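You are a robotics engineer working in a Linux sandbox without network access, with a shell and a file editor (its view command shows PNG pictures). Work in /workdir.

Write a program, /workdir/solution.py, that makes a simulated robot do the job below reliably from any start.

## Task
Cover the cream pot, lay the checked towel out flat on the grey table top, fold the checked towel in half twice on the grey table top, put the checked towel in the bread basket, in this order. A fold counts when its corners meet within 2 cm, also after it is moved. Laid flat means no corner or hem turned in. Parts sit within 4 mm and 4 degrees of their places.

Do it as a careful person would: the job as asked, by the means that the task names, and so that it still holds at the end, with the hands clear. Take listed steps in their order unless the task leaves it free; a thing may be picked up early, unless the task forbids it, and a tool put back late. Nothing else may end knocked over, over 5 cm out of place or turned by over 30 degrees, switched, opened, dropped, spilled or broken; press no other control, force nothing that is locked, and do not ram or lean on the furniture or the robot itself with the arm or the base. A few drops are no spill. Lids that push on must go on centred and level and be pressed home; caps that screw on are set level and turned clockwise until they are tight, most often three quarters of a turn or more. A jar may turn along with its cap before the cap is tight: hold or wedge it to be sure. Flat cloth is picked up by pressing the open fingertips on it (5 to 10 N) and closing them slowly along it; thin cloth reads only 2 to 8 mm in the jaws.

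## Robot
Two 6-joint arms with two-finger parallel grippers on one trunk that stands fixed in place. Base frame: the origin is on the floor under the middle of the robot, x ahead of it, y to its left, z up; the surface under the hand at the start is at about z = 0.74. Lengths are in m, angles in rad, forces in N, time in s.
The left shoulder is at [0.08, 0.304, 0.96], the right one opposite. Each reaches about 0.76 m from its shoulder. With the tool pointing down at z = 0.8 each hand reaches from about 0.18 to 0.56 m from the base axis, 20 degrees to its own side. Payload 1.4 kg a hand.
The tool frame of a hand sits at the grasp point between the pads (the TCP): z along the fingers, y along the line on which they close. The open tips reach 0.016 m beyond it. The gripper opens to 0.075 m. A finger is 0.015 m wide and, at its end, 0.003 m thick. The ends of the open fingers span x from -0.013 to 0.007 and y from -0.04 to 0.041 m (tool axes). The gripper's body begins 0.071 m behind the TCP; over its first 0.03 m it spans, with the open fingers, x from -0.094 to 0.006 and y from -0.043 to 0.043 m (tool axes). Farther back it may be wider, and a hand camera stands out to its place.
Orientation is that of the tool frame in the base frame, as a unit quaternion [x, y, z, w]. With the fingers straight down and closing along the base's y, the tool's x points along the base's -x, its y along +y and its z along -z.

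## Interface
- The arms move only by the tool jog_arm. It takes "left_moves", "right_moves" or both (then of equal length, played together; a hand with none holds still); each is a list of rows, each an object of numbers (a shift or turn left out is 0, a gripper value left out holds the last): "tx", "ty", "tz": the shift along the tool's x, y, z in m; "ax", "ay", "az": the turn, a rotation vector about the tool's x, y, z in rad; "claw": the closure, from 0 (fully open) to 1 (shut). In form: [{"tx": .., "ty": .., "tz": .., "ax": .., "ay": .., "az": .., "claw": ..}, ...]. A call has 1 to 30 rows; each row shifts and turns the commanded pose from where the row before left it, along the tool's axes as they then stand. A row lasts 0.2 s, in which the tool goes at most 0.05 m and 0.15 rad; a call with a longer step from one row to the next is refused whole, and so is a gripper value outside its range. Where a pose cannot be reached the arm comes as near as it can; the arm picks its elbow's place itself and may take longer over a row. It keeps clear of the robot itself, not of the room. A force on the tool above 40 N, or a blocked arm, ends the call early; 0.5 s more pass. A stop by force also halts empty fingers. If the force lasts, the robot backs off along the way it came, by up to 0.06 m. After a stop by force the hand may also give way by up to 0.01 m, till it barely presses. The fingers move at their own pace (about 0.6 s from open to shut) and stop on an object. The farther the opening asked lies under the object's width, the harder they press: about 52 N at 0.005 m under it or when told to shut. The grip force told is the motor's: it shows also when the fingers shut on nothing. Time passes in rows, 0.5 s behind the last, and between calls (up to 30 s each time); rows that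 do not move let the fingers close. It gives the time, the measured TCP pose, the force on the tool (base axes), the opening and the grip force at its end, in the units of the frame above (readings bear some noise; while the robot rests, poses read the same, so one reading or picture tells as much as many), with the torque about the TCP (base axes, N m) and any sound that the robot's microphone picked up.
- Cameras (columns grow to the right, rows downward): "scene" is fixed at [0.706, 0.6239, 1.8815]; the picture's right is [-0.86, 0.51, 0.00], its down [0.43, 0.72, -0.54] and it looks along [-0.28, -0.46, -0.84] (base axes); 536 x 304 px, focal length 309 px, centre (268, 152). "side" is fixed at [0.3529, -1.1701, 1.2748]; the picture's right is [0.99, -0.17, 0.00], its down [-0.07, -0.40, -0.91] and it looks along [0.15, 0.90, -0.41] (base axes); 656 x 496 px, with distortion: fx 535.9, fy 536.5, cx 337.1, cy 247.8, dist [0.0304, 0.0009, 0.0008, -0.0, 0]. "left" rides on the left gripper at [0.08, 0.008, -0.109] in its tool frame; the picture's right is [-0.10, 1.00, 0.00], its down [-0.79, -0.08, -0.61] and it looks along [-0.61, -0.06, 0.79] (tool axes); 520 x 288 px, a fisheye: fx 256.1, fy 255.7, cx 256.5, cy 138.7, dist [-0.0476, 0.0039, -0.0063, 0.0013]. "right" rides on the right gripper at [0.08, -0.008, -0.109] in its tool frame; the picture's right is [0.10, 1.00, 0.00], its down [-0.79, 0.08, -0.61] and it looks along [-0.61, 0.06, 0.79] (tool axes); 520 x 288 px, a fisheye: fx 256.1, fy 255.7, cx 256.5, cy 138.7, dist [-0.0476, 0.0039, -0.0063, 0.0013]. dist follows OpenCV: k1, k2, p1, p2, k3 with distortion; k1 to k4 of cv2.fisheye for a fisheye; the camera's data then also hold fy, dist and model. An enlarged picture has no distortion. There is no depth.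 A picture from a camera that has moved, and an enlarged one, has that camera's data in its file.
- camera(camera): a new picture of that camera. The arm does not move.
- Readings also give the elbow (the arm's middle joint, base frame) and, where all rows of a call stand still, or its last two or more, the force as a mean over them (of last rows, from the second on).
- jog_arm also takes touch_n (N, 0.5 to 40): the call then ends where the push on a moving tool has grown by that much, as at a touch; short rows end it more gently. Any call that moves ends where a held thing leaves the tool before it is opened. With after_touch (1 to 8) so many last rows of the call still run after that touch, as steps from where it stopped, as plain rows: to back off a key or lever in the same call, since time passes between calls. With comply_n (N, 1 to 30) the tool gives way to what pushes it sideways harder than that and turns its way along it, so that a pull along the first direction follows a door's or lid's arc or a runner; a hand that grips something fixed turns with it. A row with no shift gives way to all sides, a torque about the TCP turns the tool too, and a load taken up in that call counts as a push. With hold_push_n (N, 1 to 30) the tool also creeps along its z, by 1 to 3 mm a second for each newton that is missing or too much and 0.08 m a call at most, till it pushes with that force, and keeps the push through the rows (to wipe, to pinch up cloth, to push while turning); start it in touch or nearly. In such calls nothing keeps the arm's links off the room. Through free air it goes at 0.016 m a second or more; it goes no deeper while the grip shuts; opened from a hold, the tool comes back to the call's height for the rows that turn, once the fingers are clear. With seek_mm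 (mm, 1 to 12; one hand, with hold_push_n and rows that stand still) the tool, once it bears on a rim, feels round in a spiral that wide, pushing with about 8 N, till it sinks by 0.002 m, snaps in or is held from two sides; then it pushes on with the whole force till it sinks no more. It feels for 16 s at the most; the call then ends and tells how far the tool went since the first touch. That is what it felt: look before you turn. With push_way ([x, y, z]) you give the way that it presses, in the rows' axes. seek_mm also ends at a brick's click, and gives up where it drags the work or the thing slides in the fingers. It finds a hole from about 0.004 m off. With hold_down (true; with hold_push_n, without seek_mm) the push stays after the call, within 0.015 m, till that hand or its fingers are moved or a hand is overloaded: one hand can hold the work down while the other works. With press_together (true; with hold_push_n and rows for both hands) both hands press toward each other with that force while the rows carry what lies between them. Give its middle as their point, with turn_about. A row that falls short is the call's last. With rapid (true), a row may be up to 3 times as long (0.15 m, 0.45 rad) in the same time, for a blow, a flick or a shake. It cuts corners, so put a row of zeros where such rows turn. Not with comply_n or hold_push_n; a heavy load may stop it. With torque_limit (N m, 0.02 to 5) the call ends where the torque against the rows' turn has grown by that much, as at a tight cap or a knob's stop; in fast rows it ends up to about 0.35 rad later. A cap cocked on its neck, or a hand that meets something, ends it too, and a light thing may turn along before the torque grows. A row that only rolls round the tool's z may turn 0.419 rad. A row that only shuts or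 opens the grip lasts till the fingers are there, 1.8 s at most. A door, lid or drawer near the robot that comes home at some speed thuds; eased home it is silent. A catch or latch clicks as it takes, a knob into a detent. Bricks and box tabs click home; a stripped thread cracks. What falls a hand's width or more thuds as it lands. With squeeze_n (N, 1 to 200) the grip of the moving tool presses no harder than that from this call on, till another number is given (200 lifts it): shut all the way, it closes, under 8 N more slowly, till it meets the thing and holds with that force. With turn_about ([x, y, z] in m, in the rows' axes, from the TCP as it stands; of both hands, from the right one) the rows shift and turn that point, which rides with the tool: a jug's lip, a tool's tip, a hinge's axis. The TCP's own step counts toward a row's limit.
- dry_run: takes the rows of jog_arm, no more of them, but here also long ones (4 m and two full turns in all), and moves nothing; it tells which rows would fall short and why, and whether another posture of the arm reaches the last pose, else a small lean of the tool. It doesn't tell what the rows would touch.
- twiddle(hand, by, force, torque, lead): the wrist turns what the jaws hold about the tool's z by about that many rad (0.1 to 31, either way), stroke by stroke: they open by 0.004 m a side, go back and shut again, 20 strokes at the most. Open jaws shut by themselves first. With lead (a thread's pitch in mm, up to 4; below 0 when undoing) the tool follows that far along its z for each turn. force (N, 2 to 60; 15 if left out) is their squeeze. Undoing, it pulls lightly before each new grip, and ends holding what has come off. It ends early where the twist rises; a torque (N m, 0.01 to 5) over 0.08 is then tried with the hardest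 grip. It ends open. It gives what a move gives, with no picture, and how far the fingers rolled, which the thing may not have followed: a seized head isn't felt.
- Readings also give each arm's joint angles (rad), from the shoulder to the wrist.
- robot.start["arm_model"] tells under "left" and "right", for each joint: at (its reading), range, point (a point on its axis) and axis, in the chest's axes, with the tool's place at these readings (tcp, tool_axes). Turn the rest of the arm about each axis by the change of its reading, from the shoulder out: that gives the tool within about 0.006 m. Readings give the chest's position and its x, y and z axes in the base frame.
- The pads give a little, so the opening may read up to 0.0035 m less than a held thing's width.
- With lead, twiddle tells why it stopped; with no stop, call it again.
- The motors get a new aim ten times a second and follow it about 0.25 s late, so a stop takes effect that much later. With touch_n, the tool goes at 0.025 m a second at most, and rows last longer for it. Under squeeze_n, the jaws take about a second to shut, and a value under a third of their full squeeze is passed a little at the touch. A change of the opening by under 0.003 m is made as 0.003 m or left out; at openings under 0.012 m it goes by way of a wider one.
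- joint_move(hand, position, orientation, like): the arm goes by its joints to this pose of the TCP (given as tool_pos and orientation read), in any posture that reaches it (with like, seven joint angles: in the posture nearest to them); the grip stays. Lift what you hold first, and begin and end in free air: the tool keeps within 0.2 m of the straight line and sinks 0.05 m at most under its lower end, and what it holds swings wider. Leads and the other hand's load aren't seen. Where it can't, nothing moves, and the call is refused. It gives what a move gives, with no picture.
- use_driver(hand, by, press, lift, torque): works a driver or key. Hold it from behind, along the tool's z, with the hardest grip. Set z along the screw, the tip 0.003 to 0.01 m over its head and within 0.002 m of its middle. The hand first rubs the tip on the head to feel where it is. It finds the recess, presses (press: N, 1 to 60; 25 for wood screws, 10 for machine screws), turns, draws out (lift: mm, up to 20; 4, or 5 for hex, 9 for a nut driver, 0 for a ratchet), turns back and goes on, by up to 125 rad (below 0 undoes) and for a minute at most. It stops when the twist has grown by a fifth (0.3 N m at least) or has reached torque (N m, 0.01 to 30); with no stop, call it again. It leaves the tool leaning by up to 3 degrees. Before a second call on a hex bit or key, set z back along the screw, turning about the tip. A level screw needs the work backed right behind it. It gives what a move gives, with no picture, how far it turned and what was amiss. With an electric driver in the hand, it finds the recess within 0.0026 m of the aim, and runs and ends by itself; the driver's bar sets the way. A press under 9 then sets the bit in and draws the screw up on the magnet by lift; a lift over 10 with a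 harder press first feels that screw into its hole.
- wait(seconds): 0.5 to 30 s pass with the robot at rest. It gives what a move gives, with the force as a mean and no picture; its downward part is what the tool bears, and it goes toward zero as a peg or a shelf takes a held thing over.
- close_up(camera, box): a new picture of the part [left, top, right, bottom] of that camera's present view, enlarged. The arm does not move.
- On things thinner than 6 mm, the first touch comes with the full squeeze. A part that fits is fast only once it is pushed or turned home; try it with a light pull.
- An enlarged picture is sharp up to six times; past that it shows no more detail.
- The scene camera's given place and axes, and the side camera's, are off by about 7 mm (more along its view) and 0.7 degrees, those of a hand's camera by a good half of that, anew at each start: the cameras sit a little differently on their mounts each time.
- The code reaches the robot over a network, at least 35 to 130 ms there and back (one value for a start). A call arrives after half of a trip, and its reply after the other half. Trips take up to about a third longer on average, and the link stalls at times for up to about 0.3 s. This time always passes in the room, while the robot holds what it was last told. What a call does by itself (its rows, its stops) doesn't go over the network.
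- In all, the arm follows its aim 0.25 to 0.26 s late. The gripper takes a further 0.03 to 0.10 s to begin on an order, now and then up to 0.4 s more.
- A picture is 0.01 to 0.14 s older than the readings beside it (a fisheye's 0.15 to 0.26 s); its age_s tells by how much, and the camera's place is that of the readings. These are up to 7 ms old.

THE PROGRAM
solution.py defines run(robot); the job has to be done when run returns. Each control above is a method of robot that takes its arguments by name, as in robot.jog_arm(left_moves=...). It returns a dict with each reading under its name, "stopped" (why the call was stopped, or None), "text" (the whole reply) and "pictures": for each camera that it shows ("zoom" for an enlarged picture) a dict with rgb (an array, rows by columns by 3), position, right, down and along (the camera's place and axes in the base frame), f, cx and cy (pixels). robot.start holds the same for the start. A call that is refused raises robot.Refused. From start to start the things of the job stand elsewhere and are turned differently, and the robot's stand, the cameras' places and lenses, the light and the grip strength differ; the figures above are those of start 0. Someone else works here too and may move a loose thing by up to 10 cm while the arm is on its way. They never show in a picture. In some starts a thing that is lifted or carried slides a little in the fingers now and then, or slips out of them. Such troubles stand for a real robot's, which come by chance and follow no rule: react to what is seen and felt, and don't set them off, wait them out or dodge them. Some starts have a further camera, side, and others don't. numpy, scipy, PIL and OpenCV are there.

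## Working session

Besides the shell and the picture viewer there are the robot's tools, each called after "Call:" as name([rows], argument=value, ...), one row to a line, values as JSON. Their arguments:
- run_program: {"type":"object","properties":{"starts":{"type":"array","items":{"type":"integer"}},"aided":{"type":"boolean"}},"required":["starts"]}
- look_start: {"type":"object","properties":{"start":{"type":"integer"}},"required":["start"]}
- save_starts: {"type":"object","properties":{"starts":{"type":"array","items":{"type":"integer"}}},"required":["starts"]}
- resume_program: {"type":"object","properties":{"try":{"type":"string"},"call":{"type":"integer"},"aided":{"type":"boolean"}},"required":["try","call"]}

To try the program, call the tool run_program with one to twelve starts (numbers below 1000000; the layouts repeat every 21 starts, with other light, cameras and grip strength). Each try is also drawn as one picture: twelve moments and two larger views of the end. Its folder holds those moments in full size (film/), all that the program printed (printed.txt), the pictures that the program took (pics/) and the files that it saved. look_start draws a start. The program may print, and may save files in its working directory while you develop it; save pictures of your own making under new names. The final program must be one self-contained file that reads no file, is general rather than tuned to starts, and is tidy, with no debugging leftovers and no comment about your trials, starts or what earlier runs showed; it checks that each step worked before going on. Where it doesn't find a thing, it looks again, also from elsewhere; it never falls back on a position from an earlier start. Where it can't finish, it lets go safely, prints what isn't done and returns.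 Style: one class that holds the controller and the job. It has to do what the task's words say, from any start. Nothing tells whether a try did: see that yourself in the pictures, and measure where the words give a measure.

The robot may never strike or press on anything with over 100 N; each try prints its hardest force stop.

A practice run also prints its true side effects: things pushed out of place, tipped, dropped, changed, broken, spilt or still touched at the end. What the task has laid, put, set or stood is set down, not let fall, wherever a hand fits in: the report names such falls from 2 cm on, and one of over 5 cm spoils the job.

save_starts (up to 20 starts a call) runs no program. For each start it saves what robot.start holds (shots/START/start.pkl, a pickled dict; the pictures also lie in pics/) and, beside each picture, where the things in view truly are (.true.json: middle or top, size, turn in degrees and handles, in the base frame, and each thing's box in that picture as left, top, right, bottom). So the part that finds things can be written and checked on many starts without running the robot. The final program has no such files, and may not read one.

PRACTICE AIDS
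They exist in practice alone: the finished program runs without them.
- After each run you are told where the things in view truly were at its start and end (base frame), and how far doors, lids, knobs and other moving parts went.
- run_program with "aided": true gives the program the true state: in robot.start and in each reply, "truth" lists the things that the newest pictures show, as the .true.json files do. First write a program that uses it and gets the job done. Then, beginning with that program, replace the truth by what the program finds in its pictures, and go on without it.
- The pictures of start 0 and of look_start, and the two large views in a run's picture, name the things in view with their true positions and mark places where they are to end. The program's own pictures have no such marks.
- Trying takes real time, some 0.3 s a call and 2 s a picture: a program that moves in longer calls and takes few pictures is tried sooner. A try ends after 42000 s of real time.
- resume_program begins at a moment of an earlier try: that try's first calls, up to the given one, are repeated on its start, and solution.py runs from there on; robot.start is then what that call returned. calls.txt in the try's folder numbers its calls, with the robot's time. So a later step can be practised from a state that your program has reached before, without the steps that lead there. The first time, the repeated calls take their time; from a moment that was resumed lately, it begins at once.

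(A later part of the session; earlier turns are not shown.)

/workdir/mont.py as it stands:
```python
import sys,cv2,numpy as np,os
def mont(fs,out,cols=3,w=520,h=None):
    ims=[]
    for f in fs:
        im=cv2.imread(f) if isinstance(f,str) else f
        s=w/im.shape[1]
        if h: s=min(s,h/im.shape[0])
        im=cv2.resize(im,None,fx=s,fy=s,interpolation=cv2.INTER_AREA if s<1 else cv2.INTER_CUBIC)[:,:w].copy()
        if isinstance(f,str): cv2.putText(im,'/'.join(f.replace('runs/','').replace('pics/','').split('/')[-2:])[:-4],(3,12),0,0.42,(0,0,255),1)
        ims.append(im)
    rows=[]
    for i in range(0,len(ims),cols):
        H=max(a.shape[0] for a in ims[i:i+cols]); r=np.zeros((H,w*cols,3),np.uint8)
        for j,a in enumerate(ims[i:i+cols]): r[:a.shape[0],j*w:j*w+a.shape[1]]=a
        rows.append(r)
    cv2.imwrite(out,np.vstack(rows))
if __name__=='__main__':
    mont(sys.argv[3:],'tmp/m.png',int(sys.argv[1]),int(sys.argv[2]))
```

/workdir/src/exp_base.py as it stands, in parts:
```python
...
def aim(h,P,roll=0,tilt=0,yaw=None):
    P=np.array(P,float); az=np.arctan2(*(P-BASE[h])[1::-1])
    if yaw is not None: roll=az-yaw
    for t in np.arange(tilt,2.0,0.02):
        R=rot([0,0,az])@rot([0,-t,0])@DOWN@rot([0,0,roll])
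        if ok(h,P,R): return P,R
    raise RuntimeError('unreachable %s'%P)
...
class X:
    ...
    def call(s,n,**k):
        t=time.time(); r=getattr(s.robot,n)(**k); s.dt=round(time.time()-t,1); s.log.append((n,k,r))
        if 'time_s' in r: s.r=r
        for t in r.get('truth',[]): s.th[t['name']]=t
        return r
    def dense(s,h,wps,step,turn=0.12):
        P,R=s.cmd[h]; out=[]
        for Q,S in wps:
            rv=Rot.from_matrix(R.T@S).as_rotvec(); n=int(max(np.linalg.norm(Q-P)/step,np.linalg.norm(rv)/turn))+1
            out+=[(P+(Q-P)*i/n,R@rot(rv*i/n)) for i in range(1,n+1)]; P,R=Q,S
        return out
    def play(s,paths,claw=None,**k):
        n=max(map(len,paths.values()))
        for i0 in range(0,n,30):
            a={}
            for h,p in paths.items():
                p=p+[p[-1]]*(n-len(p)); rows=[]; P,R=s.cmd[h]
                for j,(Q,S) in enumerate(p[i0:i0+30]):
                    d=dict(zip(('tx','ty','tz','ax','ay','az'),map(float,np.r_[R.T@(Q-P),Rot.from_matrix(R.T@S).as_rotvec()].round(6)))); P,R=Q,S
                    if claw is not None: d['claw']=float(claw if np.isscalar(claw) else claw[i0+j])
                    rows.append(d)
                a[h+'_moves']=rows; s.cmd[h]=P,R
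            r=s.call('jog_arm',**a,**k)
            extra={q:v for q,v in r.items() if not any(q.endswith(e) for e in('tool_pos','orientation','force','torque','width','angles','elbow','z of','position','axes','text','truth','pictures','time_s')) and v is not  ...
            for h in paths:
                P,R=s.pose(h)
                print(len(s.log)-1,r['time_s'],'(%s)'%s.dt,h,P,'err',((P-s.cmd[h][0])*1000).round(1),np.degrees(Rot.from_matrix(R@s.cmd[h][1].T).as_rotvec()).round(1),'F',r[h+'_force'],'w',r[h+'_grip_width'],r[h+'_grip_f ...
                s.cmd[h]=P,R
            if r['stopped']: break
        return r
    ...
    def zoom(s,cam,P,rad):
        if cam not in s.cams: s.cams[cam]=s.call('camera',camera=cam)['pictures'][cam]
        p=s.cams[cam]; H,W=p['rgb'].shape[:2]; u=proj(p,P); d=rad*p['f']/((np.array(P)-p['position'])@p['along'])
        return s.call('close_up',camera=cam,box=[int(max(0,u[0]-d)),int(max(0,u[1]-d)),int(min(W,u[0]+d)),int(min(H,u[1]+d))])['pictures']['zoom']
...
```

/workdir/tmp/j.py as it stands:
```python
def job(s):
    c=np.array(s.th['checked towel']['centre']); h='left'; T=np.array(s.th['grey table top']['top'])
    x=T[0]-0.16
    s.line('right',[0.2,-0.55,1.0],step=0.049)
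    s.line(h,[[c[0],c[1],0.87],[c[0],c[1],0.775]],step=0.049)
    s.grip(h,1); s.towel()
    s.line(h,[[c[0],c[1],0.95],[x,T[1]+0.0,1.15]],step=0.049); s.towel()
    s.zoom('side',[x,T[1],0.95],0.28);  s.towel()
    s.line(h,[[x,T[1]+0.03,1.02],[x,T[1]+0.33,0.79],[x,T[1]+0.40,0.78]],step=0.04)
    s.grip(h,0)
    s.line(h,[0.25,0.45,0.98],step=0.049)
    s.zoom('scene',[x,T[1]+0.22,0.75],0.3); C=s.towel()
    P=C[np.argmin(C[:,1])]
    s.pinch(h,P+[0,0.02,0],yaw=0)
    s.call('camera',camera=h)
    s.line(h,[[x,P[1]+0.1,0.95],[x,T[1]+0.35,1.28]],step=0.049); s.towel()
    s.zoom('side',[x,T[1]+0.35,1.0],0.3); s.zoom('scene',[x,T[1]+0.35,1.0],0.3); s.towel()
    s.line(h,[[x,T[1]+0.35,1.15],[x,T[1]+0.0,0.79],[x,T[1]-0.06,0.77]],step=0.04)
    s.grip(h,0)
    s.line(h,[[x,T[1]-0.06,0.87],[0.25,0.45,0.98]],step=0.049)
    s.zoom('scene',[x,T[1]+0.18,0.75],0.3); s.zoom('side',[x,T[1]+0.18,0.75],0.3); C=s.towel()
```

View /workdir/tmp/m.png

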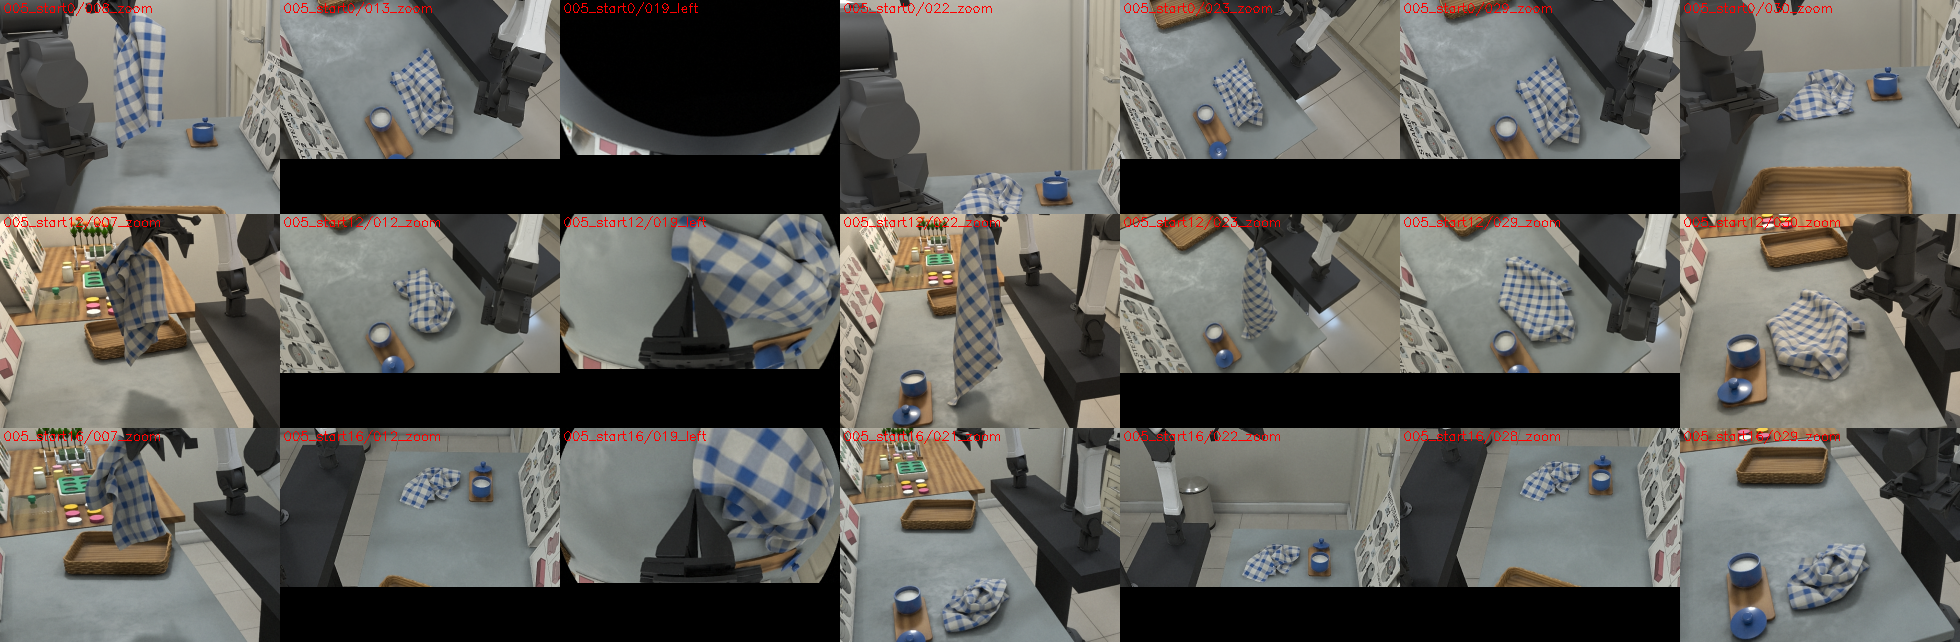

